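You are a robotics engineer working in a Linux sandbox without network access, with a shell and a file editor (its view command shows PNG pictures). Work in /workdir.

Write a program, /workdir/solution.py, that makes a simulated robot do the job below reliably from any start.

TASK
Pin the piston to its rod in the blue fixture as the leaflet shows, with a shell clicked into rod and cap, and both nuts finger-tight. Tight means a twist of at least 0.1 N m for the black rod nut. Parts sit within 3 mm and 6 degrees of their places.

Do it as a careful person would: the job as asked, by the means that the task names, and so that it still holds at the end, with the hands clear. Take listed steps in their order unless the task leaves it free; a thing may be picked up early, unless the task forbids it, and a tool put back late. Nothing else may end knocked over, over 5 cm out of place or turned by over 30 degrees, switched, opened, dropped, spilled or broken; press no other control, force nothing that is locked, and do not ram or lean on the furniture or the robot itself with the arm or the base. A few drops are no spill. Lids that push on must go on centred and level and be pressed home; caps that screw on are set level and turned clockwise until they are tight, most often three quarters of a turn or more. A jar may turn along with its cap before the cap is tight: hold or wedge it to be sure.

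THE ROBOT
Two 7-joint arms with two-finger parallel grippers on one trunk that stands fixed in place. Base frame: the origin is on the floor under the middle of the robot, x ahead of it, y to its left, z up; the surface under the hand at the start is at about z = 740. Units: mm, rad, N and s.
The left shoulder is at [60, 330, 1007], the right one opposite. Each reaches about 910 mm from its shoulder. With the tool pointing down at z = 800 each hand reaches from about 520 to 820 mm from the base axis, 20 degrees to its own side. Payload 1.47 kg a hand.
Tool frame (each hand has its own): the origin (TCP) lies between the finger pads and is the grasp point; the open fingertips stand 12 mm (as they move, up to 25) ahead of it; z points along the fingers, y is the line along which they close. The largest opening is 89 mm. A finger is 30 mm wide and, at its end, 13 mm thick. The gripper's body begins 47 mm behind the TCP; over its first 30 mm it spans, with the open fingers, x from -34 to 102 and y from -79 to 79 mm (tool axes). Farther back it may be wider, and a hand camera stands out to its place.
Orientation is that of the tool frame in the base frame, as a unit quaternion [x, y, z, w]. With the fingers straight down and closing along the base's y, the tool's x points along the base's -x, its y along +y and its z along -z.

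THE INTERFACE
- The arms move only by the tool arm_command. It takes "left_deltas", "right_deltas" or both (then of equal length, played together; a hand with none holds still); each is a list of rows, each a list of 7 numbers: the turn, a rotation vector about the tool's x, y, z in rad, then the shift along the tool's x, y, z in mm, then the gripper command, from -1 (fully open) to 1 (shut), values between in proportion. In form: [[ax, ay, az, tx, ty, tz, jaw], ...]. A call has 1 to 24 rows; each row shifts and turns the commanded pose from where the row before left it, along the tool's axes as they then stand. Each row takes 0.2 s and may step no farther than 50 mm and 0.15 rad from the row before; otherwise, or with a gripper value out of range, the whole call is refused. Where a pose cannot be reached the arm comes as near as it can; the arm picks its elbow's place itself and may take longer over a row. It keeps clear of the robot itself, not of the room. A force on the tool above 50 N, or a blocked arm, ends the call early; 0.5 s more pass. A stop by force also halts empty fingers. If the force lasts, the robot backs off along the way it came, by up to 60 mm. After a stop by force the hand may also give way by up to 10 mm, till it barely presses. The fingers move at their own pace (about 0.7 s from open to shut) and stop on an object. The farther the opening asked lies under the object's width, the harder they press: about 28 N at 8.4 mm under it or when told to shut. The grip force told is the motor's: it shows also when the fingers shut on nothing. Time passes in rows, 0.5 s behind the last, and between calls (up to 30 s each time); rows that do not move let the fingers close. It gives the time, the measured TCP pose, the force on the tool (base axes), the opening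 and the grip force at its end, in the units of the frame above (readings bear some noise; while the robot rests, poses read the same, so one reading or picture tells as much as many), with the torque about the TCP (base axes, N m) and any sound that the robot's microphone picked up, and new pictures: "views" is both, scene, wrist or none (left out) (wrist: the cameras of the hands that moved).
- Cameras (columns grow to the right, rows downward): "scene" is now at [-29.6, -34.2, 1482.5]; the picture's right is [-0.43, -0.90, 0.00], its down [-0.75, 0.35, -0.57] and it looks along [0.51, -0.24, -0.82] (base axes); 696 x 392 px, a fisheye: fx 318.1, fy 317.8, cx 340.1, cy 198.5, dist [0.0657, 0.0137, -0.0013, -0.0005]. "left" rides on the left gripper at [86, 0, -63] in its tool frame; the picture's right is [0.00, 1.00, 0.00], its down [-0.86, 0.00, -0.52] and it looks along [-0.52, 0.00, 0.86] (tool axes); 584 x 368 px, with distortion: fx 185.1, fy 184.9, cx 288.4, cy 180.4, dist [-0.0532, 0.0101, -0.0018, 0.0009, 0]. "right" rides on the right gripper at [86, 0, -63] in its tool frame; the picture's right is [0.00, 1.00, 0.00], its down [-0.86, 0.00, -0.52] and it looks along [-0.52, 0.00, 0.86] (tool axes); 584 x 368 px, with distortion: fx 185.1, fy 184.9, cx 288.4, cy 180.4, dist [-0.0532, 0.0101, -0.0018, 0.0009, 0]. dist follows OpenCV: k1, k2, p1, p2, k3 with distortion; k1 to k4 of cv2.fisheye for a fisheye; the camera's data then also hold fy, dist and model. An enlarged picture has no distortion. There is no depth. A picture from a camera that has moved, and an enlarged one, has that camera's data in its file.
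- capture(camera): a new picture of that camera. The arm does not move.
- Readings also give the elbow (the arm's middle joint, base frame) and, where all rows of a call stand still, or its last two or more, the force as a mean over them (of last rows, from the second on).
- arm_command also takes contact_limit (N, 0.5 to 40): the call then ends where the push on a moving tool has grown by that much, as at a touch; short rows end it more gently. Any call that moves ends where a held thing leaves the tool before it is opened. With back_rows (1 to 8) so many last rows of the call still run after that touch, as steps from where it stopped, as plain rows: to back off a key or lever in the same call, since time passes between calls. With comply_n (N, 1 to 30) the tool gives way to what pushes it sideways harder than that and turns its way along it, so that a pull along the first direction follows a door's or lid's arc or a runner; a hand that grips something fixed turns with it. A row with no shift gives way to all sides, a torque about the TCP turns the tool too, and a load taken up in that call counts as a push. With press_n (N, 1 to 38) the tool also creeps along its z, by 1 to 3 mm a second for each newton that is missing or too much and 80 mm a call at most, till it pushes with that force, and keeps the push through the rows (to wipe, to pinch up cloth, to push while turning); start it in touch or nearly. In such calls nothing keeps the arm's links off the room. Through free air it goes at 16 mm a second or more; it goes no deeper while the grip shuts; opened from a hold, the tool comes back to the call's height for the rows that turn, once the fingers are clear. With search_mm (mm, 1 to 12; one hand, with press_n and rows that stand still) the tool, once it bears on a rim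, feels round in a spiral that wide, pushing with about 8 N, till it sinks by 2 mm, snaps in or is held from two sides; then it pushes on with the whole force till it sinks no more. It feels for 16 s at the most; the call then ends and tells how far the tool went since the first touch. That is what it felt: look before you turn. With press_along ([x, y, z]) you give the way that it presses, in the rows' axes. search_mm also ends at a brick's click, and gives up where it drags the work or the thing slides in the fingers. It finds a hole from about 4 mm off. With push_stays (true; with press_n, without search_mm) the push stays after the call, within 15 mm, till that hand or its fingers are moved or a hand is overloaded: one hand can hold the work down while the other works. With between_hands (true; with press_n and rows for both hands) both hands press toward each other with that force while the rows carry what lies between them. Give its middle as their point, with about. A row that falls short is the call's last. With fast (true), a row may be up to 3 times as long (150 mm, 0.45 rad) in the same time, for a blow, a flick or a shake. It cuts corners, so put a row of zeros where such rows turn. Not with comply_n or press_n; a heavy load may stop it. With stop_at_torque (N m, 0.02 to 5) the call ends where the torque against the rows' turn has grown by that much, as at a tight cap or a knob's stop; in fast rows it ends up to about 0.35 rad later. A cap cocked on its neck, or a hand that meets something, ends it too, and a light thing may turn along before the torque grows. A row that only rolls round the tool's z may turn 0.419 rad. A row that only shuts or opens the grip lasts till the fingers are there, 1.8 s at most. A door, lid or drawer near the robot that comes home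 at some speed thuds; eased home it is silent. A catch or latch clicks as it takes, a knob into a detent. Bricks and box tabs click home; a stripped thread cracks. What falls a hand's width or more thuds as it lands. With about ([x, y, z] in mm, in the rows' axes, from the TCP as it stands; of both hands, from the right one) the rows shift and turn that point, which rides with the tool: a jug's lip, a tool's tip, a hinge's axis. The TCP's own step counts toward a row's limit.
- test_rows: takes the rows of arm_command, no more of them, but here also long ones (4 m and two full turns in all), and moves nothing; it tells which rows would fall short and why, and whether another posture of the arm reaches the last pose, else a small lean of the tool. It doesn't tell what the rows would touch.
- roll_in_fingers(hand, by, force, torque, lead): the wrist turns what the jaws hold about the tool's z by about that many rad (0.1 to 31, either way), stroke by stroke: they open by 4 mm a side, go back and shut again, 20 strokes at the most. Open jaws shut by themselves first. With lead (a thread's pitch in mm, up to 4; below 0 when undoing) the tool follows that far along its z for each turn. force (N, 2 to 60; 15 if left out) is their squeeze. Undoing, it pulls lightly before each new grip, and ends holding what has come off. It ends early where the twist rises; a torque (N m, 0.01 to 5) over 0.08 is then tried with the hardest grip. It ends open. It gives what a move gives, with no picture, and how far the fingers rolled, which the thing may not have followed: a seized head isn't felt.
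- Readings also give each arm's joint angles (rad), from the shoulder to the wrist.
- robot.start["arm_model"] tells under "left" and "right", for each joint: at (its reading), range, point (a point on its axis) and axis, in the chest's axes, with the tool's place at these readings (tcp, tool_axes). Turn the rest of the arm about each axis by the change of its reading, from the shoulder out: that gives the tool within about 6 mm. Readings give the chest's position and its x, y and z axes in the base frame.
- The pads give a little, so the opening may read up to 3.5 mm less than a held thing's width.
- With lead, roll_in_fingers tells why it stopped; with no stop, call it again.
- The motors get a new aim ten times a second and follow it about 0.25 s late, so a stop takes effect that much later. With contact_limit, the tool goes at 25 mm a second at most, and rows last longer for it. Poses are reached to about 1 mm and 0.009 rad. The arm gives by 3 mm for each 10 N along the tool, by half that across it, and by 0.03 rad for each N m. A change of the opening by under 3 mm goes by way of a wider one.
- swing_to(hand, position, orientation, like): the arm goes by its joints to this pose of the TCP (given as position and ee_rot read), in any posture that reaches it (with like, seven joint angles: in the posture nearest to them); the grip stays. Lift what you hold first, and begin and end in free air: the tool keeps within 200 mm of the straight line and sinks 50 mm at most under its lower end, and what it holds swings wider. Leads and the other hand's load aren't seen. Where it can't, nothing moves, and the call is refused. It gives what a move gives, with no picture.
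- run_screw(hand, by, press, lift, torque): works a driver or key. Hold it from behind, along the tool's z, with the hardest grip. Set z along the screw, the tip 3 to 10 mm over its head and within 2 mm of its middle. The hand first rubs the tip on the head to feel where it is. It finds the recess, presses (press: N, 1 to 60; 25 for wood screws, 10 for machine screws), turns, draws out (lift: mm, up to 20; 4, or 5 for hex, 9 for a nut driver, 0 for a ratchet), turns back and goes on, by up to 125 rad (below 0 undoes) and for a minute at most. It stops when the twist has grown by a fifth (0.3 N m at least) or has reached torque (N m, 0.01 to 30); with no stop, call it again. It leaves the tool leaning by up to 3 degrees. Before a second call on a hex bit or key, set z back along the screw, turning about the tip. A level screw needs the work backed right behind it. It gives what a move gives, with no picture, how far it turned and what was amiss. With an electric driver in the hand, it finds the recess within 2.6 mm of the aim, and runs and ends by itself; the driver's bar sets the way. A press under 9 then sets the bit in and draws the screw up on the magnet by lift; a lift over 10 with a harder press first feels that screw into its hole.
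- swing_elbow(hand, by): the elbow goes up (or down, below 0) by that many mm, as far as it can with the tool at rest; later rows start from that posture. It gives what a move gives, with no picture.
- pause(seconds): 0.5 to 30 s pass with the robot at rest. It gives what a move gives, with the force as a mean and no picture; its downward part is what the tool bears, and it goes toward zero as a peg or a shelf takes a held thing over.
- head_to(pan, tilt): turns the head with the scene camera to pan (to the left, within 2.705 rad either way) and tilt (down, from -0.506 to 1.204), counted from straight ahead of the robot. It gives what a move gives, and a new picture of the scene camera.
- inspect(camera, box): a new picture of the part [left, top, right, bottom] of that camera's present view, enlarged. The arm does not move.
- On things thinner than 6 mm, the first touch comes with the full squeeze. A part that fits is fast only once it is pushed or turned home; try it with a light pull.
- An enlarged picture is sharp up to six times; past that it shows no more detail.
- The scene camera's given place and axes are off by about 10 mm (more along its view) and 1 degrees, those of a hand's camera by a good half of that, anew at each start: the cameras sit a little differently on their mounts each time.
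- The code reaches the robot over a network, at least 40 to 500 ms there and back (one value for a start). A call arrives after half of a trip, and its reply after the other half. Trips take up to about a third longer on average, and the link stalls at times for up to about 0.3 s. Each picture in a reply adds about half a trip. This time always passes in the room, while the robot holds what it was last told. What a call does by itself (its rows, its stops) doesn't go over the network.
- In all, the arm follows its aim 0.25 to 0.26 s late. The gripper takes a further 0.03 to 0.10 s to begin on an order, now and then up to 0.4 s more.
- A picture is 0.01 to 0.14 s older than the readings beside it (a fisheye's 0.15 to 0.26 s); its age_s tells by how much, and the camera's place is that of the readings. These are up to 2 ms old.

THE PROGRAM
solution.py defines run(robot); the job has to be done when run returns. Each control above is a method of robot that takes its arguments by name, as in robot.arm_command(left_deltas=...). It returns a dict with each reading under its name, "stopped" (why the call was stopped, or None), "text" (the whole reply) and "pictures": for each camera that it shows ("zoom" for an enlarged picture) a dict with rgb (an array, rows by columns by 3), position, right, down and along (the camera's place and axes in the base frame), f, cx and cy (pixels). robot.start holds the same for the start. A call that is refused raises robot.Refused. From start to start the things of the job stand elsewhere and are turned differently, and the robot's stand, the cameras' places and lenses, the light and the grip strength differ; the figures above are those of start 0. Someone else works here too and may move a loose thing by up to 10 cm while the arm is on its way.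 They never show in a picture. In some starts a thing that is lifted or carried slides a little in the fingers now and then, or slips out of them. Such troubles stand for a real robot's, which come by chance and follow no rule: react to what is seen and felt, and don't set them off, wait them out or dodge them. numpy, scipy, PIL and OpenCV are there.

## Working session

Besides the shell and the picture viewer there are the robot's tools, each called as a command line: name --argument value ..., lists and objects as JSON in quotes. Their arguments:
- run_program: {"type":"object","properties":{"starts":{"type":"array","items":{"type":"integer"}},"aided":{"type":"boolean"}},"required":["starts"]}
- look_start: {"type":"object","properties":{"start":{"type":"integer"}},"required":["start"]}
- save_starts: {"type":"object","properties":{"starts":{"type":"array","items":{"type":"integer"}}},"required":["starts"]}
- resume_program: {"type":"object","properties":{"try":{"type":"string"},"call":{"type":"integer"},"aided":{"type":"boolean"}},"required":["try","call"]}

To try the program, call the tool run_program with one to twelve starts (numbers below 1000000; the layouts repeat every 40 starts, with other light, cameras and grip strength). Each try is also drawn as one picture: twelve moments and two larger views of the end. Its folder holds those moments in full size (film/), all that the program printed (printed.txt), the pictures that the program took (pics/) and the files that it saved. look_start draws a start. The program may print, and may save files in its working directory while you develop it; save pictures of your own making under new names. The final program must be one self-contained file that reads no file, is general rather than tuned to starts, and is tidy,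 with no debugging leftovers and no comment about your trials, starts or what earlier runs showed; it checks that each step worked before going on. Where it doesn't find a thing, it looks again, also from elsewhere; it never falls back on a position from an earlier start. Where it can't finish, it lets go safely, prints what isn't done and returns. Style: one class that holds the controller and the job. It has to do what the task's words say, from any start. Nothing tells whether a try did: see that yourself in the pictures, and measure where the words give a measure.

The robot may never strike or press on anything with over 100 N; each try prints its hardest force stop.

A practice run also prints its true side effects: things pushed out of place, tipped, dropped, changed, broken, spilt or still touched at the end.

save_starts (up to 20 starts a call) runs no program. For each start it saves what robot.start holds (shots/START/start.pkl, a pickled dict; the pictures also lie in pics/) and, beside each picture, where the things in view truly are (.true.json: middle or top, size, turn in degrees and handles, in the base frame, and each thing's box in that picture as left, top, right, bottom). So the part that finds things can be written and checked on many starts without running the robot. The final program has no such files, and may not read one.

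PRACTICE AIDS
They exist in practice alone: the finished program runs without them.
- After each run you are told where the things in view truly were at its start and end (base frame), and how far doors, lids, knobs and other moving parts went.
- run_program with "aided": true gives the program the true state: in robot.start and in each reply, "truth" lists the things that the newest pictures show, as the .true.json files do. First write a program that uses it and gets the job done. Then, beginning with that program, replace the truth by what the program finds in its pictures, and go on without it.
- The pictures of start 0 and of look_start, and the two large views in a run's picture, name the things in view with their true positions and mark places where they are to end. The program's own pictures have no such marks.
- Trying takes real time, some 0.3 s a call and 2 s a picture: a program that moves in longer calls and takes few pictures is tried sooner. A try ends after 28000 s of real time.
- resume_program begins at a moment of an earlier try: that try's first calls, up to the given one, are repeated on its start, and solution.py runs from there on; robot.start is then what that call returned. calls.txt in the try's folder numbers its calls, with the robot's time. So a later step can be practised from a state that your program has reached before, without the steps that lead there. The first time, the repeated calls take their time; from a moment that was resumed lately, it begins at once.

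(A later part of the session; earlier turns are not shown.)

```bash
cd /workdir && cat src/f_handling.py src/g_steps.py dev/harness.py dev/t_all.py dev/off.py dev/lib.py; cat /tmp/r2.py
```

```text
    # ------------------------------------------------------------ choosing grips

    @staticmethod
    def cramp(ways, gaps, fixed, least):
        """The cost of the hand's nearness to things along each way, at its opening; infinite where it would touch."""
        cost = np.full(len(ways), np.inf)
        table, others = (Record(pose=fixed.pose[some], half=fixed.half[some]) for some in (np.s_[:1], np.s_[1:]))
        for gap in np.unique(gaps):
            hand, left = hand_boxes(gap), np.flatnonzero(gaps == gap)
            left = left[clearance(ways[left], hand, table, far=2).min(1) > least]
            left = left[clearance(ways[left, 0], hand, others, far=2) > least]
            if len(left):
                room = clearance(densify(ways[left], 14), hand, others, far=10).min(1)
                cost[left] = np.where(room > least, 3 * (1 - room / 10) ** 2, np.inf)
        return cost

    def options(self, part, paths, grips, picking=False, ignoring=(), least=1.0):
        """For each path and each grip, the cheapest way of the tool, with its cost and its first joint angles.

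        A path leads the part from free air to where it rests; for picking it is run backward.
        """
        fixed = self.obstacles(without=[part, *ignoring])
        holds = part.kind.symmetry @ np.array([grip.pose for grip in grips])[:, None]
        ways = paths[:, None, None, ::-1] @ holds[:, :, None]
        shape, ways = ways.shape[:3], ways.reshape(-1, *paths.shape[1:])
        ways = np.concatenate([ways[:, :1] @ shift(z=-STANDOFF), ways], 1)
        cost, widths, openings = (np.broadcast_to(column[:, None], shape).flatten() for column in
                                  np.array([(grip.cost, grip.width, grip.opening) for grip in grips]).T)
        cost += self.cramp(ways[:, 1::-1], openings, fixed, least)
        good = np.isfinite(cost)
        cost[good] += self.cramp(ways[good, 1:], widths[good], fixed, least)
        good, joints = np.isfinite(cost), np.zeros((len(ways), 7))
        ways = ways if picking else ways[:, ::-1]
        if good.any():
            effort, joints[good] = best_postures(self.arm, ways[good], fixed, self.joints())
            cost[good] += effort
        best = cost.reshape(shape).argmin(2) + np.arange(0, len(ways), shape[2]).reshape(shape[:2])
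        return Record(cost=cost[best], ways=ways[best], joints=joints[best])

    def free_spots(self, part):
        """Places on the mat where the part can be laid down with room for the hand, the best first."""
        spots = apply(self.bench, [(x, y, 20) for x in range(-230, 41, 15) for y in range(-140, 181, 15)])
        fixed = self.obstacles(without=[part])
        room = point_distance(spots, Record(pose=fixed.pose[1:], half=fixed.half[1:])).min(1)
        merit = np.minimum(room, part.kind.size / 2 + 45) - 0.08 * norm(spots - (480, -270, TABLE), axis=1)
        for _ in range(4):
            spot = spots[merit.argmax()]
            merit[norm(spots - spot, axis=1) < 60] = -np.inf
            yield frame((*spot[:2], self.bench[Z, 3]))

    def layings(self, part, spot, rests):
        """Paths that lay the part down at the spot, clear of other things."""
        kind = part.kind
        poses = np.array([spot @ turn(Z, yaw) @ shift(*-apply(rest, kind.middle)[:2]) @ rest
                          for rest in rests for yaw in headings(kind, rest, 30)])
        poses = poses[clearance(shift(z=12) @ poses, kind.boxes, self.obstacles(without=[part])) > 10]
        return lowering(poses)

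    def plan(self, part, paths, grips, ignoring=()):
        """How to pick the part up, and where to lay it down first if that grip is not among those that serve a path."""
        every = part.kind.grips
        picks = self.options(part, lowering(part.pose[None]), every, True, ignoring)
        puts = self.options(part, paths, every, False, ignoring)
        direct = np.where([grips in (None, grip.name) for grip in every], puts.cost.min(0), np.inf)
        if np.isinf(picks.cost).all() or np.isinf(direct).all():
            return None
        total, laying = picks.cost[0] + direct, None
        for spot in self.free_spots(part) if total.min() > 14 else ():
            layings = self.layings(part, spot, part.kind.rests)
            if not len(layings):
                continue
            there, ahead = self.options(part, layings, every).cost, direct
            for _ in range(2):
                onward = there + (there + ahead).min(1, keepdims=True) + 3
                ahead = np.minimum(direct, onward.min(0))
            totals = picks.cost + onward
            if totals.min() < total.min():
                total, laying = totals.min(0), layings[totals.min(1).argmin()]
            if total.min() < 22:
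                break
        best = total.argmin()
        return Record(cost=total[best], grip=every[best], way=picks.ways[0, best], joints=picks.joints[0, best],
                      laying=laying, put=puts.ways[puts.cost[:, best].argmin(), best]) if np.isfinite(total[best]) else None

    def in_the_way(self, part, paths, grips):
        """The loose part that most hinders bringing this one along a path."""
        loose = [other for other in self.parts if other is not part and not other.seated]
        plan = self.plan(part, paths, grips, loose)
        if not plan or not loose:
            raise RuntimeError(f'no grip was found for the {part.name}')
        poses = np.concatenate([densify(way[None], 15)[0] for way in (plan.way, plan.put)])
        hand = hand_boxes(plan.grip.opening)
        return min(loose, key=lambda other: clearance(poses, hand, gather([(other.kind.boxes, other.pose)])).min())

    # ------------------------------------------------------------ handling parts

    def feel(self, target, limit, step=1.5):
        """Goes gently toward the target; tells whether a touch ended the move."""
        return bool(self.send(self.rows([self.tool(), target], step, self.jaw), contact_limit=limit))

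    def press(self, direction, force, seconds, **options):
        along = (np.array(direction, float) @ self.tool()[:3, :3]).tolist()
        self.send([[0, 0, 0, 0, 0, 0, self.jaw]] * round(5 * seconds), press_n=force, press_along=along, **options)

    def aim(self, pose):
        """Where the tool must be for the held part to have this pose."""
        return pose @ inv(self.held.in_hand)

    def load(self):
        """Where the held part is."""
        return self.tool() @ self.held.in_hand

    def pick(self, part, plan):
        """Takes a close look at the part, grips it and lifts it."""
        grip = plan.grip
        part.pose = plan.way[1] @ inv(grip.pose)
        self.set_gap(grip.opening)
        self.travel(plan.way[0], plan.joints)
        seen = self.measure(part, (4, 4, 0.3, 0.2, 0.2, 5))
        if seen.share < 0.5 or offset(seen.pose, part.pose)[0] > 8:
            raise RuntimeError(f'the {part.name} is not where it was')
        part.pose = seen.pose
        aim = part.pose @ grip.pose
        self.glide(aim @ shift(z=-35))
        if self.feel(aim @ shift(z=-3), 5, step=5) or self.feel(aim, 5):
            if offset(self.tool(), aim)[0] > 3:
                raise RuntimeError(f'the fingers met something on their way to the {part.name}')
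            self.move(shift(z=1) @ self.tool())
        self.set_gap(0)
        if not -4.5 < self.gap() - grip.width < 3:
            raise RuntimeError(f'the fingers missed the {part.name}')
        error = untwist(inv(self.tool()) @ aim) * (1, 0, 1, 0, 1, 0)
        self.held, self.grip, part.in_hand = part, grip, twist(error) @ inv(grip.pose)
        self.move(shift(z=LIFT) @ self.tool(), step=15)

    def check_load(self):
        """Measures how the part lies in the hand; gives how far (mm, degrees) that is from what was thought."""
        part = self.held
        seen = self.measure(part, (2, 0.3, 2, 0.4, 4, 0.4))
        if self.gap() < self.grip.width - 5 or seen.share < 0.4:
            raise RuntimeError(f'the {part.name} has slipped')
        before, part.in_hand = part.in_hand, inv(self.tool()) @ seen.pose
        return offset(before, part.in_hand)

    def carry(self, paths):
        """Carries the held part to the start of the easiest of the paths, and gives that path."""
        part = self.held
        for _ in range(3):
            grip = Record(**{**vars(self.grip), 'pose': inv(part.in_hand), 'cost': 0.0})
            puts = self.options(part, paths, [grip], least=-1)
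            best = puts.cost.argmin()
            if np.isinf(puts.cost[best]):
                break
            part.in_hand = inv(puts.ways[best, 0, 0]) @ paths[best, 0]
            self.travel(puts.ways[best, 0, 0], puts.joints[best, 0])
            if max(self.check_load()) < 3:
                return paths[best]
        raise RuntimeError(f'the {part.name} lies badly in the hand')

    def release(self):
        self.held.pose = self.load()
        self.set_gap(self.grip.opening)
        self.held = None

    def back_off(self):
        self.move(self.tool() @ shift(z=-STANDOFF), step=15)

    def set_down(self, paths):
        part, place = self.held, self.carry(paths)[-1]
        self.glide(self.aim(shift(z=5) @ place))
        self.feel(self.aim(shift(z=-4) @ place), 2, step=1)
        self.release()
        part.pose = place
        self.back_off()

    def bring(self, part, paths, grips=None, nested=False):
        """Gets the part into the hand with a grip that serves one of the paths, regripping on the table as needed."""
        for _ in range(6):
            plan = self.plan(part, paths, grips)
            if plan:
                self.pick(part, plan)
                if plan.laying is None:
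                    return
                self.set_down(plan.laying[None])
            elif nested:
                break
            else:
                self.clear_away(self.in_the_way(part, paths, grips))
            self.survey()
        raise RuntimeError(f'the {part.name} cannot be gripped as it must be')

    def clear_away(self, part):
        """Lays the part, right side up, where there is room."""
        paths = np.concatenate([self.layings(part, spot, part.kind.rests[:1]) for spot in self.free_spots(part)][:1])
        self.bring(part, paths, nested=True)
        self.set_down(paths)

    # ------------------------------------------------------------ the leaflet's steps

    def part(self, name, seated=False):
        return next(part for part in self.parts if part.name == name and part.seated == seated)

    def fetch(self, part, path, grips=None):
        """Brings a part to the start of its path."""
        paths = np.array([path])
        self.bring(part, paths, grips)
        self.carry(paths)

    def seat_piston(self):
        piston, seat = self.part('piston'), self.bench @ PISTON_SEAT
        self.fetch(piston, [seat @ shift(-75, 0, 42), seat @ shift(-62, 0, 2), seat @ shift(-1, 0, 1.5)])
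        self.move(self.aim(seat @ shift(-62, 0, 2)), step=15)
        self.glide(self.aim(seat @ shift(-35, 0, 1.8)))
        self.feel(self.aim(seat @ shift(-5, 0, 1.8)), 12, step=4)
        self.feel(shift(z=-5) @ self.tool(), 3, step=1)
        self.feel(shift(x=12) @ self.tool(), 8, step=1)
        self.note('piston at stop')
        self.release()
        self.back_off()
        piston.pose, piston.seated = self.measure(piston, (2, 2, 0.5, 0.3, 0.3, 3)).pose, True

    def seat_rod(self):
        rod, seat = self.part('rod'), self.bench @ ROD_SEAT
        self.fetch(rod, [seat @ shift(-50, 0, 52), seat @ shift(0, 0, 45), seat])
        self.move(self.aim(seat @ shift(0, 0, 45)), step=15)
        self.glide(self.aim(seat @ shift(z=32)))
        self.feel(self.aim(seat @ shift(z=-4)), 5)
        self.note('rod down')
        self.release()
        self.back_off()
        rod.pose, rod.seated = self.measure(rod, (1, 1.5, 1, 0.5, 0.5, 1)).pose, True

    def seat_pin(self):
        pin, seat = self.part('pin'), self.bench @ PIN_SEAT
        self.fetch(pin, [seat @ shift(-85, 0, 20), seat @ shift(-70), seat @ shift(-24)], 'end')
        self.glide(self.aim(seat @ shift(-63)))
        self.feel(self.aim(seat @ shift(-22)), 8)
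        self.note('pin in')
        self.release()
        self.back_off()
        self.set_gap(0)
        pushes = self.options(pin, np.array([[pin.pose @ shift(-12), seat @ shift(-4)]]), pin_pushes())
        best = pushes.cost.argmin()
        way = pushes.ways[0, best]
        self.travel(way[0], pushes.joints[0, best])
        self.glide(way[0])
        self.feel(shift(x=10) @ way[1], 15)
        self.note('pin pushed', self.tool() @ inv(pin_pushes()[best].pose))
        self.move(shift(x=-10) @ self.tool())
        self.back_off()
        pin.pose, pin.seated = seat, True

    def click_shell(self, saddle):
        shell = self.part('shell')
        self.fetch(shell, [saddle @ shift(z=70), saddle @ shift(z=6.5)], 'edges')
        self.glide(self.aim(saddle @ shift(z=12)))
        self.feel(self.aim(saddle), 3, step=1)
        self.note('shell down')
        self.release()
        self.move(self.tool() @ shift(z=-22))
        self.set_gap(0)
        self.feel(self.tool() @ shift(z=22), 4)
        self.note('shell touched', self.tool() @ shift(z=fingertip(0)))
        self.press((0, 0, -1), 25, 3)
        self.note('shell pressed', self.tool() @ shift(z=fingertip(0)))
        self.back_off()
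        shell.pose, shell.seated = saddle, True
        self.measure(shell, (1, 1, 1, 5, 1, 1))
        return shell

    def line_rod(self):
        self.click_shell(self.part('rod', True).pose)

    def line_cap(self):
        cap = self.part('cap')
        shell = self.click_shell(cap.pose)
        self.parts = [part for part in self.parts if part is not shell]
        cap.kind = cap_kind(lined=True)

    def seat_cap(self):
        cap, seat = self.part('cap'), self.part('rod', True).pose @ OVERTURNED
        self.fetch(cap, [shift(z=60) @ seat, seat])
        self.glide(self.aim(shift(z=STUD_LENGTH + 4) @ seat))
        self.feel(self.aim(shift(z=-4) @ seat), 6)
        self.note('cap down')
        self.release()
        self.back_off()
        cap.pose, cap.seated = self.measure(cap, (1, 1, 1, 1, 1, 1)).pose, True

    def screw_nut(self, side):
        nut, rod = self.part('nut'), self.part('rod', True)
        tip = rod.pose @ shift(0, side * STUD_SPREAD, STUD_LENGTH)
        self.fetch(nut, [tip @ shift(z=25), tip @ shift(z=CAP_HEIGHT - STUD_LENGTH)], 'flats')
        self.glide(self.aim(tip @ shift(z=3)))
        self.feel(self.aim(tip @ shift(z=-8)), 3, step=1)
        self.note('nut down')
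        top = self.tool()
        for _ in range(5):
            reply = self.call('roll_in_fingers', hand='right', by=25, lead=1.25, torque=0.2)
            self.note('rolled', self.tool() @ nut.in_hand)
            if 'twist' in reply['text']:
                break
        self.jaw = 1 - 2 * self.gap() / WIDEST
        self.release()
        self.back_off()
        nut.seated = True
        self.measure(nut, (1, 1, 3, 1, 1, 20))


# ================================================================ DEV HARNESS
import pickle, time, base64, zlib, traceback
np.set_printoptions(precision=2, suppress=True, linewidth=200)
import builtins
TRACE = open('trace.txt', 'w')
def print(*a, **k):
    builtins.print(*a, file=TRACE, flush=True)
def tell(*a):
    print(*a); builtins.print(*a)
def d6(T):
    w = untwist(T); return np.r_[w[:3], np.degrees(w[3:])]
TRUE_NAMES = {'piston':'piston','connecting rod':'rod','piston pin':'pin','rod cap':'cap','bearing shell':'shell','black rod nut':'nut'}
def desc(T):
    z=T[:3,2]; x=T[:3,0]; return f"t{np.degrees(np.arccos(np.clip(-z[2],-1,1))):.0f}a{np.degrees(np.arctan2(z[1],z[0])) if z[2]>-.999 else np.degrees(np.arctan2(x[1],x[0])):.0f}{'U' if x[2]>-.01 else 'D'}"
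class Dev(PistonJob):
    ncall = 0
    log = []
    quiet = False
    def call(self, control, **a):
        t0 = time.process_time()
        try:
            r = super().call(control, **a)
        except RuntimeError as e:
            print('   REFUSED', control, e, {k: np.array(v).round(3).tolist() for k, v in a.items() if k in ('position', 'orientation', 'like')}, 'from', self.joints(), self.reading()[:3, 3]); raise
        self.ncall += 1
        if 'truth' in r: self.truth = r['truth']
        if control in ('inspect', 'capture'):
            pic = r['pictures']['zoom' if control == 'inspect' else a['camera']]
            self.log.append(dict(n=self.ncall, pic={k: v for k, v in pic.items() if k != 'rgb'}, gap=self.gap(), tag=getattr(self, 'tag', ''), truth=r.get('truth'),
                                 correction=self.correction, bench=self.bench, reading=self.reading(), q=self.joints(),
                                 parts=[(p.name, p.pose, p.in_hand if p is self.held else None, p.seated) for p in self.parts]))
            print(f'  [{self.ncall}] {control} {getattr(self, "tag", "")}')
        else:
            rows = a.get('right_deltas') or a.get('left_deltas') or []
            o = {k: v for k, v in a.items() if 'deltas' not in k and k not in ('hand', 'position', 'orientation', 'like')}
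            T = self.tool() if self.bench is None else inv(self.bench) @ self.tool()
            extra = ''
            if control == 'swing_to': extra = f"dq {abs(self.joints() - a.get('like', 0)).max():.2f} q {self.joints()}"
            txt = r.get('text', '')
            notes = [l for l in txt.split('\n') if l and not l.startswith(('time', 'left_', 'right_', 'chest', 'head', 'right joints allow', 'left joints allow'))]
            print(f"  [{self.ncall}] t{r['time']:.0f} {control[:5]} n{len(rows)} {o or ''} at {T[:3, 3]} F{np.array(r['right_force'])} M{np.array(r['right_torque'])} gap {r['right_finger_gap']} {extra} {' | '.join(notes).replace('the force on the tool changed by as much as was asked', 'TOUCH').replace('(right hand)', '')[:500]}")
        return r
    def glide(self, target):
        super().glide(target); print('   glide err', d6(inv(frame(target[:3, 3])) @ self.tool() @ inv(target) @ frame(target[:3, 3])))
    def note(self, what, pose=None):
        pose = self.load() if pose is None else pose
        print('>>', what, d6(inv(self.bench) @ pose))
    def measure(self, part, spread, basis=None):
        self.tag = ('hand ' if part is self.held else 'see ') + part.name
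        pose = self.load() if part is self.held else part.pose
        r = super().measure(part, spread, basis)
        ref = self.tool() if part is self.held else frame(pose[:3, 3], self.bench[:3, :3])
        self.log[-1]['fit'] = r.pose; self.log[-1]['part'] = [i for i, p in enumerate(self.parts) if p is part][0]
        print(f'>> {self.tag} share {r.share:.2f} n{r.count} change', d6(inv(ref) @ r.pose @ inv(pose) @ ref), 'at', d6(inv(self.bench) @ r.pose), self.true(part.name))
        return r
    def true(self, name):
        return [(apply(inv(self.bench), t['centre']).round(1).tolist(), t['yaw'], t['tilt']) for t in getattr(self, 'truth', None) or [] if TRUE_NAMES.get(t['name']) == name]
    def survey(self):
        self.tag = 'over'; super().survey()
        print('>> survey', ' '.join(f"{p.name}{apply(inv(self.bench) @ p.pose, p.kind.middle).round()}{'' if p.pose[2, 2] > .9 or p.name == 'rod' else '(TURNED)'}" for p in self.parts if not p.seated))
    def plan(self, part, *a, **k):
        t0 = time.process_time(); r = super().plan(part, *a, **k)
        print('>> plan', part.name, r and f"cost {r.cost:.1f} {r.grip.name} {desc(r.way[1])} -> {'LAY' + str(d6(inv(self.bench) @ r.laying[-1])) if r.laying is not None else desc(r.put[-2])}", f'{time.process_time() - t0:.1f}s')
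        return r
    def sight_fixture(self):
        self.tag = 'fix'; return super().sight_fixture()
    def sight_fingers(self):
        self.tag = 'fingers'; v, r = super().sight_fingers(); print('share', r.share, r.count, d6(inv(v.tool) @ r.pose)); return v, r
    def snapshot(self, label):
        state = dict(correction=self.correction, bias=self.bias, bench=self.bench, jaw=self.jaw, ncall=self.ncall, arm=vars(self.arm),
                     lens={k: v for k, v in self.lens.items() if k != 'rgb'}, parts=[(p.name, p.pose, p.seated, p.kind.colour) for p in self.parts])
        pickle.dump(state, open(f'state_{label}.pkl', 'wb')); print('== snapshot', label, 'call', self.ncall)
    def dump(self):
        pickle.dump(self.log, open('log.pkl', 'wb'))
def restore(robot, path):
    st = pickle.load(open('/workdir/runs/' + path + '.pkl', 'rb'))
    s0 = pickle.load(open('/workdir/shots/0/start.pkl', 'rb'))
    now = dict(robot.start)
    class R:
        Refused = robot.Refused
        start = {**s0, **{k: v for k, v in now.items() if k != 'pictures'}}
        def __getattr__(self, k): return getattr(robot, k)
    j = Dev(R()); j.arm = Record(**st['arm']); j.lens = dict(st['lens'], rgb=s0['pictures']['right']['rgb'])
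    j.correction, j.bias, j.bench, j.jaw, j.ncall = st['correction'], st['bias'], st['bench'], st['jaw'], st['ncall']
    kinds = {p.name: p.kind for p in j.parts}
    j.parts = [Record(**{**vars(j.parts[0]), 'name': n, 'pose': T, 'seated': s, 'kind': cap_kind(True) if c == 'both' else kinds[n]}) for n, T, s, c in st['parts']]
    return j
def run(robot):
    j = Dev(robot); t0 = time.time(); label = 'start'
    try:
        j.find_bench(); j.park_left_arm(); j.calibrate(); print('correction', d6(j.correction), 'bench', d6(j.bench))
        for label, step in [('piston', j.seat_piston), ('rod', j.seat_rod), ('pin', j.seat_pin), ('shell1', j.line_rod), ('shell2', j.line_cap), ('cap', j.seat_cap),
                            ('nut1', lambda: j.screw_nut(1)), ('nut2', lambda: j.screw_nut(-1))][:STEPS]:
            j.snapshot(label); j.survey(); step()
        tell('done')
    except Exception as e:
        print(traceback.format_exc()); tell(label, repr(e))
    j.dump(); print('wall', time.time() - t0, 'cpu', time.process_time())
STEPS = 8
exec(open('/workdir/dev/fake.py').read())
import traceback
def desc(T):
    z=T[:3,2]; x=T[:3,0]; return f"t{np.degrees(np.arccos(np.clip(-z[2],-1,1))):.0f}a{np.degrees(np.arctan2(z[1],z[0])) if z[2]>-.999 else np.degrees(np.arctan2(x[1],x[0])):.0f}{'U' if x[2]>-.01 else 'D'}"
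class Off(PistonJob):
    line=''
    def note(s,*a): pass
    def survey(s):
        s.face(apply(s.bench,(-190,30,0)),[(0, tilt, distance) for distance in (450, 410, 370) for tilt in (15, 5)])
    def measure(s,part,spread,basis=None):
        return Record(pose=s.load() if part is s.held else part.pose,share=.9,count=500)
    def pick(s,part,plan):
        s.robot.want=plan.grip.width; s.line+=f' {plan.cost:.0f}{plan.grip.name[:2]}:{desc(plan.way[1])}'+('>L' if plan.laying is not None else '>'+desc(plan.put[-2])); super().pick(part,plan)
    def set_gap(s,gap):
        s.robot.width=getattr(s.robot,'want',None) if gap==0 else None
        s.robot.want=None if gap==0 else getattr(s.robot,'want',None)
        super().set_gap(gap)
    def feel(s,target,limit,step=1.5):
        s.send(s.rows([s.tool(), target], 20, s.jaw)); return False
    def detour(s,a,b):
        t=time.time(); r=super().detour(a,b); s.line+=f' {"D" if s.held else "d"}{len(r) if r else 0}'; return r
def job(s):
    j=Off(Fake(s)); j.bench=bench0(s); TP=true_parts(truth0(s))
    for p in list(j.parts):
        k=[i for i,(n,T) in enumerate(TP) if n==p.name]
        if k: p.pose=TP.pop(k[0])[1]
        else: j.parts=[q for q in j.parts if q is not p]
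    return j
import sys,glob,pickle,json,time
open('/tmp/src_all.py','w').write(''.join(open(f).read() for f in sorted(glob.glob('/workdir/src/[a-z]_*.py')))); exec(compile(open('/tmp/src_all.py').read(),'/tmp/src_all.py','exec'))
np.set_printoptions(precision=2,suppress=True,linewidth=190)
def truth0(s):
    T={}
    for c in ['left','right','scene']:
        for t in json.load(open(f'/workdir/shots/{s%40}/pics/000_{c}.true.json'))['things']: T[(t['name'],tuple(t['centre']))]=t
    return list(T.values())
def bench0(s):
    p=[t for t in truth0(s) if t['name']=='piston pin'][0]['centre']; return shift(p[0]+138.5,p[1]+100.5,740)
def start0(s): return pickle.load(open(f'/workdir/shots/{s}/start.pkl','rb'))
def draw(v,items,scale=1,step=1.0,gain=1,im=None,screens=()):
    if im is None: im=cv2.resize(np.clip(v.rgb*float(gain),0,255).astype(np.uint8),None,fx=scale,fy=scale,interpolation=cv2.INTER_CUBIC)
    for k,(sh,T) in enumerate(items):
        P,u,n=expected_edges(v,sh,T,step,list(screens)+[o for j,o in enumerate(items) if j!=k])
        for x in np.round((u+.5)*scale-.5).astype(int): im[x[1],x[0]]=(0,255,0)
    return im
def save(ims,out,cols,scale=1):
    h=max(m.shape[0] for m in ims);w=max(m.shape[1] for m in ims)
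    W=np.zeros((h*((len(ims)+cols-1)//cols),w*cols,3),np.uint8)
    for i,m in enumerate(ims): W[i//cols*h:i//cols*h+m.shape[0],i%cols*w:i%cols*w+m.shape[1]]=m
    if scale!=1: W=cv2.resize(W,None,fx=scale,fy=scale,interpolation=cv2.INTER_AREA)
    cv2.imwrite(out,W[...,::-1])
def deg6(T): w=untwist(T); return np.r_[w[:3],np.degrees(w[3:])]
def load_run(d):
    """views of a run, in order, with .log entry"""
    L=pickle.load(open(d+'/log.pkl','rb')); files=sorted(f for f in glob.glob(d+'/pics/*.png') if not f.split('/')[-1].startswith('000'))
    assert len(files)==len(L),(len(files),len(L))
    out=[]
    for f,l in zip(files,L):
        v=make_view(dict(l['pic'],rgb=cv2.imread(f)[...,::-1].copy()),l['correction'],l['gap']); v.log=l; v.tag=l['tag']; v.file=f; out.append(v)
    return out
KINDS=None
def kinds():
    global KINDS
    if KINDS is None: KINDS=dict(piston=piston_kind(), rod=rod_kind(), pin=pin_kind(), cap=cap_kind(), shell=shell_kind(), nut=nut_kind())
    return KINDS
NAMES={'piston':'piston','connecting rod':'rod','piston pin':'pin','rod cap':'cap','bearing shell':'shell','black rod nut':'nut'}
def true_parts(things):
    out=[]
    for t in things:
        if t['name'] not in NAMES: continue
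        n=NAMES[t['name']]; k=kinds()[n]; c=np.array(t['centre'])
        if n=='pin': T=frame(c)
        elif n=='rod':
            T=turn(Z,t['yaw']+90)@k.rests[0]; T=shift(*(c-apply(T,k.middle))[:2],740)@T
        else: T=shift(c[0],c[1],740)@turn(Z,t['yaw']+90)@k.rests[0]
        out.append((n,T))
    return out
exec(open('/workdir/dev/off.py').read())
for s in map(int,sys.argv[1:]):
    j=job(s); t0=time.time()
    for label, step in [('piston', j.seat_piston), ('rod', j.seat_rod), ('pin', j.seat_pin), ('shell1', j.line_rod), ('shell2', j.line_cap), ('cap', j.seat_cap),
                            ('nut1', lambda: j.screw_nut(1)), ('nut2', lambda: j.screw_nut(-1))]:
        j.line+=' |'+label
        try: j.survey(); step()
        except Exception as e:
            j.line+=' FAIL '+repr(e)+traceback.format_exc()[-300:]*(not isinstance(e,RuntimeError)); break
    print(s,j.line,f'{time.time()-t0:.0f}s n{j.robot.n}',flush=True)
```

```bash
cd /workdir; cat dev/b1.py dev/bundle.py dev/fake.py; cat shots/0/pics/*scene.true.json | head -c 3500
```

```text
exec(open('/workdir/dev/bundle.py').read())
b=Bundle(); b.model('fixture',fixture_pieces,FIXD); b.model('fingers',finger_pieces,FIND)
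R={}
for d in sorted(glob.glob('runs/0[01][8906]_*')):
    try: V=load_run(d)
    except Exception as e: continue
    ov=[v for v in V if v.tag=='over']
    if not ov or d.startswith('runs/006'): continue
    s=int(d.split('start')[1]); B0=ov[0].log['bench'].copy(); C0=ov[0].log['correction']; yaw=untwist(B0)[5]
    ic=b.add(f'c{s}_',untwist(C0),[8,8,8,.02,.02,.02]); ib=b.add(f'b{s}_',[B0[0,3],B0[1,3],740,0,0,yaw],[5,5,float(sys.argv[1]),1e-4,1e-4,.02]); ig=b.add(f'g{s}',0,.3); R[d]=(s,ic,ib,[])
    for v in V:
        if v.tag not in('fix','fingers'): continue
        iv=b.add('v',np.zeros(6),[.3,.3,.3,.0005,.0005,.0005] if v.tag=='fix' else 1e-5); R[d][3].append(iv)
        cam=lambda x,v=v,ic=ic,iv=iv: v.given@twist(x[ic])@twist(x[iv])
        if v.tag=='fix': b.obs.append(dict(view=v,model='fixture',camera=cam,pose=lambda x,ib=ib:twist(x[ib]),ids=np.r_[ic,ib,iv],step=2,screens=lambda x,v=v:[(finger_shapes(v.gap).whole,v.tool)]))
        else: b.obs.append(dict(view=v,model='fingers',camera=cam,pose=lambda x,v=v:v.tool,ids=ic,step=.8,k=.6,screens=lambda x,v=v:[(finger_shapes(v.gap).links,v.tool)]))
for r in (1.6,1.2,1,.8,.7,.6,.6):
    b.step(r)
b.show('fixture'); b.show('fingers'); x=np.array(b.x)
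for d,(s,ic,ib,iv) in R.items():
    print(d,deg6(twist(x[ic])),'bench-true',deg6(inv(bench0(s))@twist(x[ib])),'view rms',np.std([x[i][:3] for i in iv[:5]],0),[round(o['share'],2) for o in b.obs if d in o['view'].file])
pickle.dump({d:(twist(x[ic]),twist(x[ib])) for d,(s,ic,ib,iv) in R.items()},open('/tmp/cal.pkl','wb'))
ims=[]
for o in [o for o in b.obs if o['model']=='fingers'][:4]: ims.append(draw(o['view'],[(o['shape'],o['T'])],1.5,.7,2.5,screens=o['screens'](x)))
save(ims,'/tmp/o.png',2)
ims=[]
for o in [o for o in b.obs if o['model']=='fixture' and '016_start3' in o['view'].file][:4]:
    im=draw(o['view'],[(o['shape'],o['T'])],4,1.2,1.1); c=(project(o['view'],apply(o['T'],(2,0,138)))*4).astype(int); ims.append(im[max(c[1]-230,0):c[1]+230,max(c[0]-420,0):c[0]+420])
save(ims,'/tmp/o.png',2)
"""generic bundle: models = {name:(builder(d,gap)->pieces, dims dict)}; obs = list of dict(view, model, pose=fn(params)->4x4, screens)"""
exec(open('/workdir/dev/lib.py').read())
def samples(shape,pose,eye,step,screens):
    le=apply(inv(pose),eye); first,second=(shape.normals@le>shape.level)[shape.meeting].T
    E=shape.edges[(first!=second)|(shape.sharp&first)]
    a=shape.points[E[:,0]]; sp=shape.points[E[:,1]]-a; L=norm(sp,axis=1); c=(L/step+np.arange(len(E))*.618%1).astype(int)
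    w=np.repeat(np.arange(len(E)),c); t=(np.arange(len(w))-(np.cumsum(c)-c)[w]+.5)/c[w]
    P=apply(pose,a[w]+t[:,None]*sp[w]); D=sp[w]/L[w,None]@pose[:3,:3].T; keep=np.ones(len(P),bool)
    for s,T in [(shape,pose),*screens]:
        b=inv(T); keep&=~hidden(s,apply(b,eye),apply(b,P))
    return E[w][keep],t[keep],P[keep],D[keep]
class Bundle:
    def __init__(s): s.names=[]; s.x=[]; s.x0=[]; s.sig=[]; s.models={}; s.obs=[]
    def add(s,name,val,sig):
        val=np.atleast_1d(val).astype(float); sig=np.broadcast_to(sig,val.shape); i=len(s.x)
        s.names+=[f'{name}{k}' if len(val)>1 else name for k in range(len(val))]; s.x+=list(val); s.x0+=list(val); s.sig+=list(sig); return np.arange(i,i+len(val))
    def model(s,name,builder,dims,sig=1.0,fixed=()):
        s.models[name]=(builder,{k:s.add(name+'.'+k,v,1e-3 if k in fixed else sig)[0] for k,v in dims.items()})
    def dims(s,name,x=None): x=s.x if x is None else x; return Record(**{k:x[i] for k,i in s.models[name][1].items()})
    def pts(s,name,x,gap): return np.concatenate([p for p,_ in s.models[name][0](s.dims(name,x),gap)])
    def step(s,reach,verbose=False):
        x=np.array(s.x); n=len(x); rowsJ=[]; cache={}
        for o in s.obs:
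            v=o['view']; key=(o['model'],v.gap if o['model']=='fingers' else 0); ids=list(s.models[o['model']][1].values())
            if key not in cache:
                sh=mesh(s.models[key[0]][0](s.dims(key[0],x),key[1])); cache[key]=sh,np.array([(s.pts(key[0],x+1e-3*np.eye(n)[i],key[1])-sh.points)/1e-3 for i in ids])
            sh,dP=cache[key]; v.camera=o['camera'](x); T=o['pose'](x); o['T']=T; o['shape']=sh
            E,t,P,D=samples(sh,T,v.camera[:3,3],o.get('step',1.5),o['screens'](x))
            u=project(v,P); al=project(v,P+.1*D)-u; N=al[:,::-1]*(-1,1)/np.maximum(norm(al,axis=1),1e-9)[:,None]; k=inside(v,u)
            E,t,P,u,N=E[k],t[k],P[k],u[k],N[k]
            if len(P)<12: o['share']=0; continue
            sc=magnification(v,P.mean(0)); miss,st=nearest_edges(v,u,N,max(reach*o.get('k',1)*sc,2))
            loc=apply(inv(v.camera),P); push=np.c_[N,-(N*loc[:,:2]).sum(1)/loc[:,2]]*v.f/loc[:,2:]/sc   # camera axes
            M=inv(v.camera)@T; Pl=apply(inv(T),P); J=[]
            for i in o['ids']:
                y=x.copy(); y[i]+=1e-4; J.append(((apply(inv(o['camera'](y))@o['pose'](y),Pl)-loc)/1e-4*push).sum(1))
            pl=push@M[:3,:3]
            for d in dP: J.append(((d[E[:,0]]*(1-t[:,None])+d[E[:,1]]*t[:,None])*pl).sum(1))
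            rowsJ.append((o,np.r_[o['ids'],ids].astype(int),np.array(J).T,miss/sc,st,sc))
        dx=np.zeros(n); pr=1/np.array(s.sig)**2
        for it in range(4):
            H=np.diag(pr); g=-pr*(x-np.array(s.x0))
            for o,ids,J,m,st,sc in rowsJ:
                r=m-J@dx[ids]; w=np.minimum(st/.06,1)/(1+(r/(reach*o.get('k',1)/2.5))**2)*1500/max(len(m),100)/o.get('k',1)**2
                H[np.ix_(ids,ids)]+=(J.T*w)@J; g[ids]+=(J.T*w)@m; o['share']=((st>.02)&(abs(r)<max(.45,1.3/sc))).mean(); o['rms']=np.median(abs(r[st>.02]))
            dx=np.linalg.solve(H,g)
        s.x=list(x+dx); s.err=np.sqrt(np.diag(inv(H)))
    def show(s,name): print(name,'dict('+', '.join(f'{k}={s.x[i]:.2f}' for k,i in s.models[name][1].items())+')')
def fixture_pieces(d,gap):
    return [*mirrored([cuboid(d.ax,d.u0,d.ay0,d.ay1,d.az0,d.az1),
                   *[(p+(d.lc,0,0),f) for p,f in mirrored([prism([(d.l0,d.az1),(d.l1,d.az1),(d.l1,d.lz),(d.l2,d.lz),(d.l0,d.lz2)],Y,d.ly0,d.ly1)],X)],
                   prism([(d.rx0,d.ry2),(d.rx1,d.ry0),(d.rx2,d.ry0),(d.rx2,d.ry1),(d.rx0,d.ry1)],Z,d.pz,d.rz)],Y),
        cuboid(d.px0,d.px1,-d.py,d.py,0,d.pz),prism([(d.mx,0),(d.px0,0),(d.px0,d.pz)],Y,-d.my,d.my),
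        cuboid(d.u0,d.u1,-d.ay1,d.ay1,d.pz,d.az1),cuboid(d.bx,d.u0,-d.by,d.by,d.bz0,d.bz1),cuboid(d.u0-.1,d.u0,-d.ty,d.ty,d.tz0,d.tz1)]
FIXD=dict(ax=-14.9,u0=41.7,u1=57.2,ay0=24,ay1=37.7,az0=126.6,az1=135,lc=2.2,l0=11.3,l1=17.2,l2=13.6,lz=143.5,lz2=140,ly0=24.4,ly1=37.9,rx0=-34.4,rx1=-14.6,rx2=31.8,ry0=36.5,ry1=46.4,ry2=42,rz=12.7,pz=3.3,px0=-39.7,px1=73.6,py=58.2,mx=-58.8,my=40.4,bx=31.4,by=11.9,bz0=23.6,bz1=41.8,ty=30.3,tz0=79.1,tz1=99.7)
def finger_pieces(d,gap):
    y=gap/2; tip=np.sqrt(54.7**2-(y-d.y0)**2)-30.7+d.dz
    def plate(half,end,corner,y0,y1,L): return prism([(-half,tip-L),(half,tip-L),(half,end-corner),(half-corner,end),(corner-half,end),(-half,end-corner)],Y,y+y0,y+y1)
    return mirrored([plate(d.h,tip,d.c,d.p1,d.p2,d.L),plate(d.hp,tip-d.ep,d.cp,d.p0,d.p1,d.Lp),plate(d.hb,tip-d.eb,4,d.p2,d.p3,d.L)],Y)
FIND=dict(y0=9.5,dz=0,h=15,c=1.5,p0=0,p1=1.3,p2=6.6,p3=13,L=39,hp=14.3,ep=.7,cp=1.5,Lp=38.5,hb=8.5,eb=8)
exec(open('/workdir/dev/lib.py').read())
class Fake:
    class Refused(Exception): pass
    def __init__(s,n):
        s.start=start0(n); s.arm=make_arm(s.start); s.q=np.array(s.start['right_joint angles']); s.r=dict(s.start); s.t=0; s.gap=89.; s.width=None; s.n=0; s.trace=[]
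    def rep(s,**k):
        T=forward(s.arm,s.q[None])[0][0]; s.n+=1; s.t+=.8
        s.r.update({'right_position':T[:3,3].tolist(),'right_ee_rot':Rotation.from_matrix(T[:3,:3]).as_quat().tolist(),'right_joint angles':s.q.tolist(),'right_finger_gap':s.gap,'time':s.t,'stopped':None,'text':''}); return dict(s.r,**k)
    def arm_command(s,right_deltas=None,left_deltas=None,**k):
        if left_deltas: s.r['left_position']=[380,380,1100]; return s.rep()
        T=forward(s.arm,s.q[None])[0][0]
        for r in right_deltas:
            assert norm(r[:3])<=.15 and norm(r[3:6])<=50
            T=T@twist(np.r_[r[3:6],r[:3]]); q,m=pursue(s.arm,s.q[None],T[None],4); s.q=np.clip(q[0],s.arm.limits[:,0],s.arm.limits[:,1]); s.t+=.2
            s.gap=max(44.5*(1-r[6]),s.width or 0); s.trace.append(s.q)
        return s.rep()
    def swing_to(s,hand,position,orientation,like):
        T=frame(position,Rotation.from_quat(orientation).as_matrix()); q,m=pursue(s.arm,np.array([like]),T[None],10); assert m[0]<1
        s.t+=1+abs(q[0]-s.q).max(); s.trace+=list(np.linspace(s.q,q[0],10)); s.q=q[0]; return s.rep()
    def roll_in_fingers(s,**k): return s.rep(text='twist')
{"time_s": 0.0, "things": [{"name": "piston", "centre": [338.0, -302.0, 765.0], "size": [72.0, 72.0, 50.0], "yaw": -79.0, "tilt": 0, "foot_top_z": [740.0, 790.0]}, {"name": "connecting rod", "centre": [494.0, -71.0, 750.0], "size": [80.0, 20.0, 177.0], "yaw": -96.0, "tilt": 90, "foot_top_z": [740.0, 760.0], "box": [251, 168, 280, 222]}, {"name": "piston pin", "centre": [410.0, -371.0, 767.0], "size": [18.0, 18.0, 56.0], "yaw": -90.0, "tilt": 90, "foot_top_z": [758.0, 776.0]}, {"name": "rod cap", "centre": [378.0, -176.0, 754.0], "size": [80.0, 20.0, 29.0], "yaw": 71.0, "tilt": 0, "foot_top_z": [740.0, 769.0], "box": [303, 207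, 320, 220]}, {"name": "bearing shell", "centre": [361.0, -74.0, 750.0], "size": [43.0, 17.0, 21.0], "yaw": -72.0, "tilt": 0, "foot_top_z": [740.0, 761.0], "box": [277, 224, 294, 239]}, {"name": "bearing shell", "centre": [316.0, -109.0, 750.0], "size": [43.0, 17.0, 21.0], "yaw": -90.0, "tilt": 0, "foot_top_z": [740.0, 761.0], "box": [295, 234, 313, 248]}, {"name": "black rod nut", "centre": [293.0, -183.0, 745.0], "size": [17.0, 17.0, 11.0], "yaw": -175.0, "tilt": 0, "foot_top_z": [740.0, 751.0]}, {"name": "black rod nut", "centre": [488.0, -158.0, 745.0], "size": [17.0, 17.0, 11.0], "yaw": -92.0, "tilt": 0, "foot_top_z": [740.0, 751.0]}, {"name": "air line plug", "centre": [380.0, 28.0, 746.0], "size": [13.0, 15.0, 38.0], "yaw": 90.0, "tilt": 90, "foot_top_z": [740.0, 753.0], "box": [240, 238, 254, 247]}, {"name": "air line plug", "centre": [420.0, 28.0, 746.0], "size": [13.0, 15.0, 38.0], "yaw": 90.0, "tilt": 90, "foot_top_z": [740.0, 753.0], "box": [235, 226, 250, 235]}, {"name": "air line plug", "centre": [340.0, 28.0, 746.0], "size": [13.0, 15.0, 38.0], "yaw": 90.0, "tilt": 90, "foot_top_z": [740.0, 753.0], "box": [244, 251, 259, 259]}, {"name": "air line plug", "centre": [460.0, 28.0, 746.0], "size": [13.0, 15.0, 38.0], "yaw": 90.0, "tilt": 90, "foot_top_z": [740.0, 753.0], "box": [231, 214, 246, 222]}, {"name": "air line plug", "centre": [300.0, 28.0, 746.0], "size": [13.0, 15.0, 38.0], "yaw": 90.0, "tilt": 90, "foot_top_z": [740.0, 753.0], "box": [248, 264, 263, 273]}]}
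```

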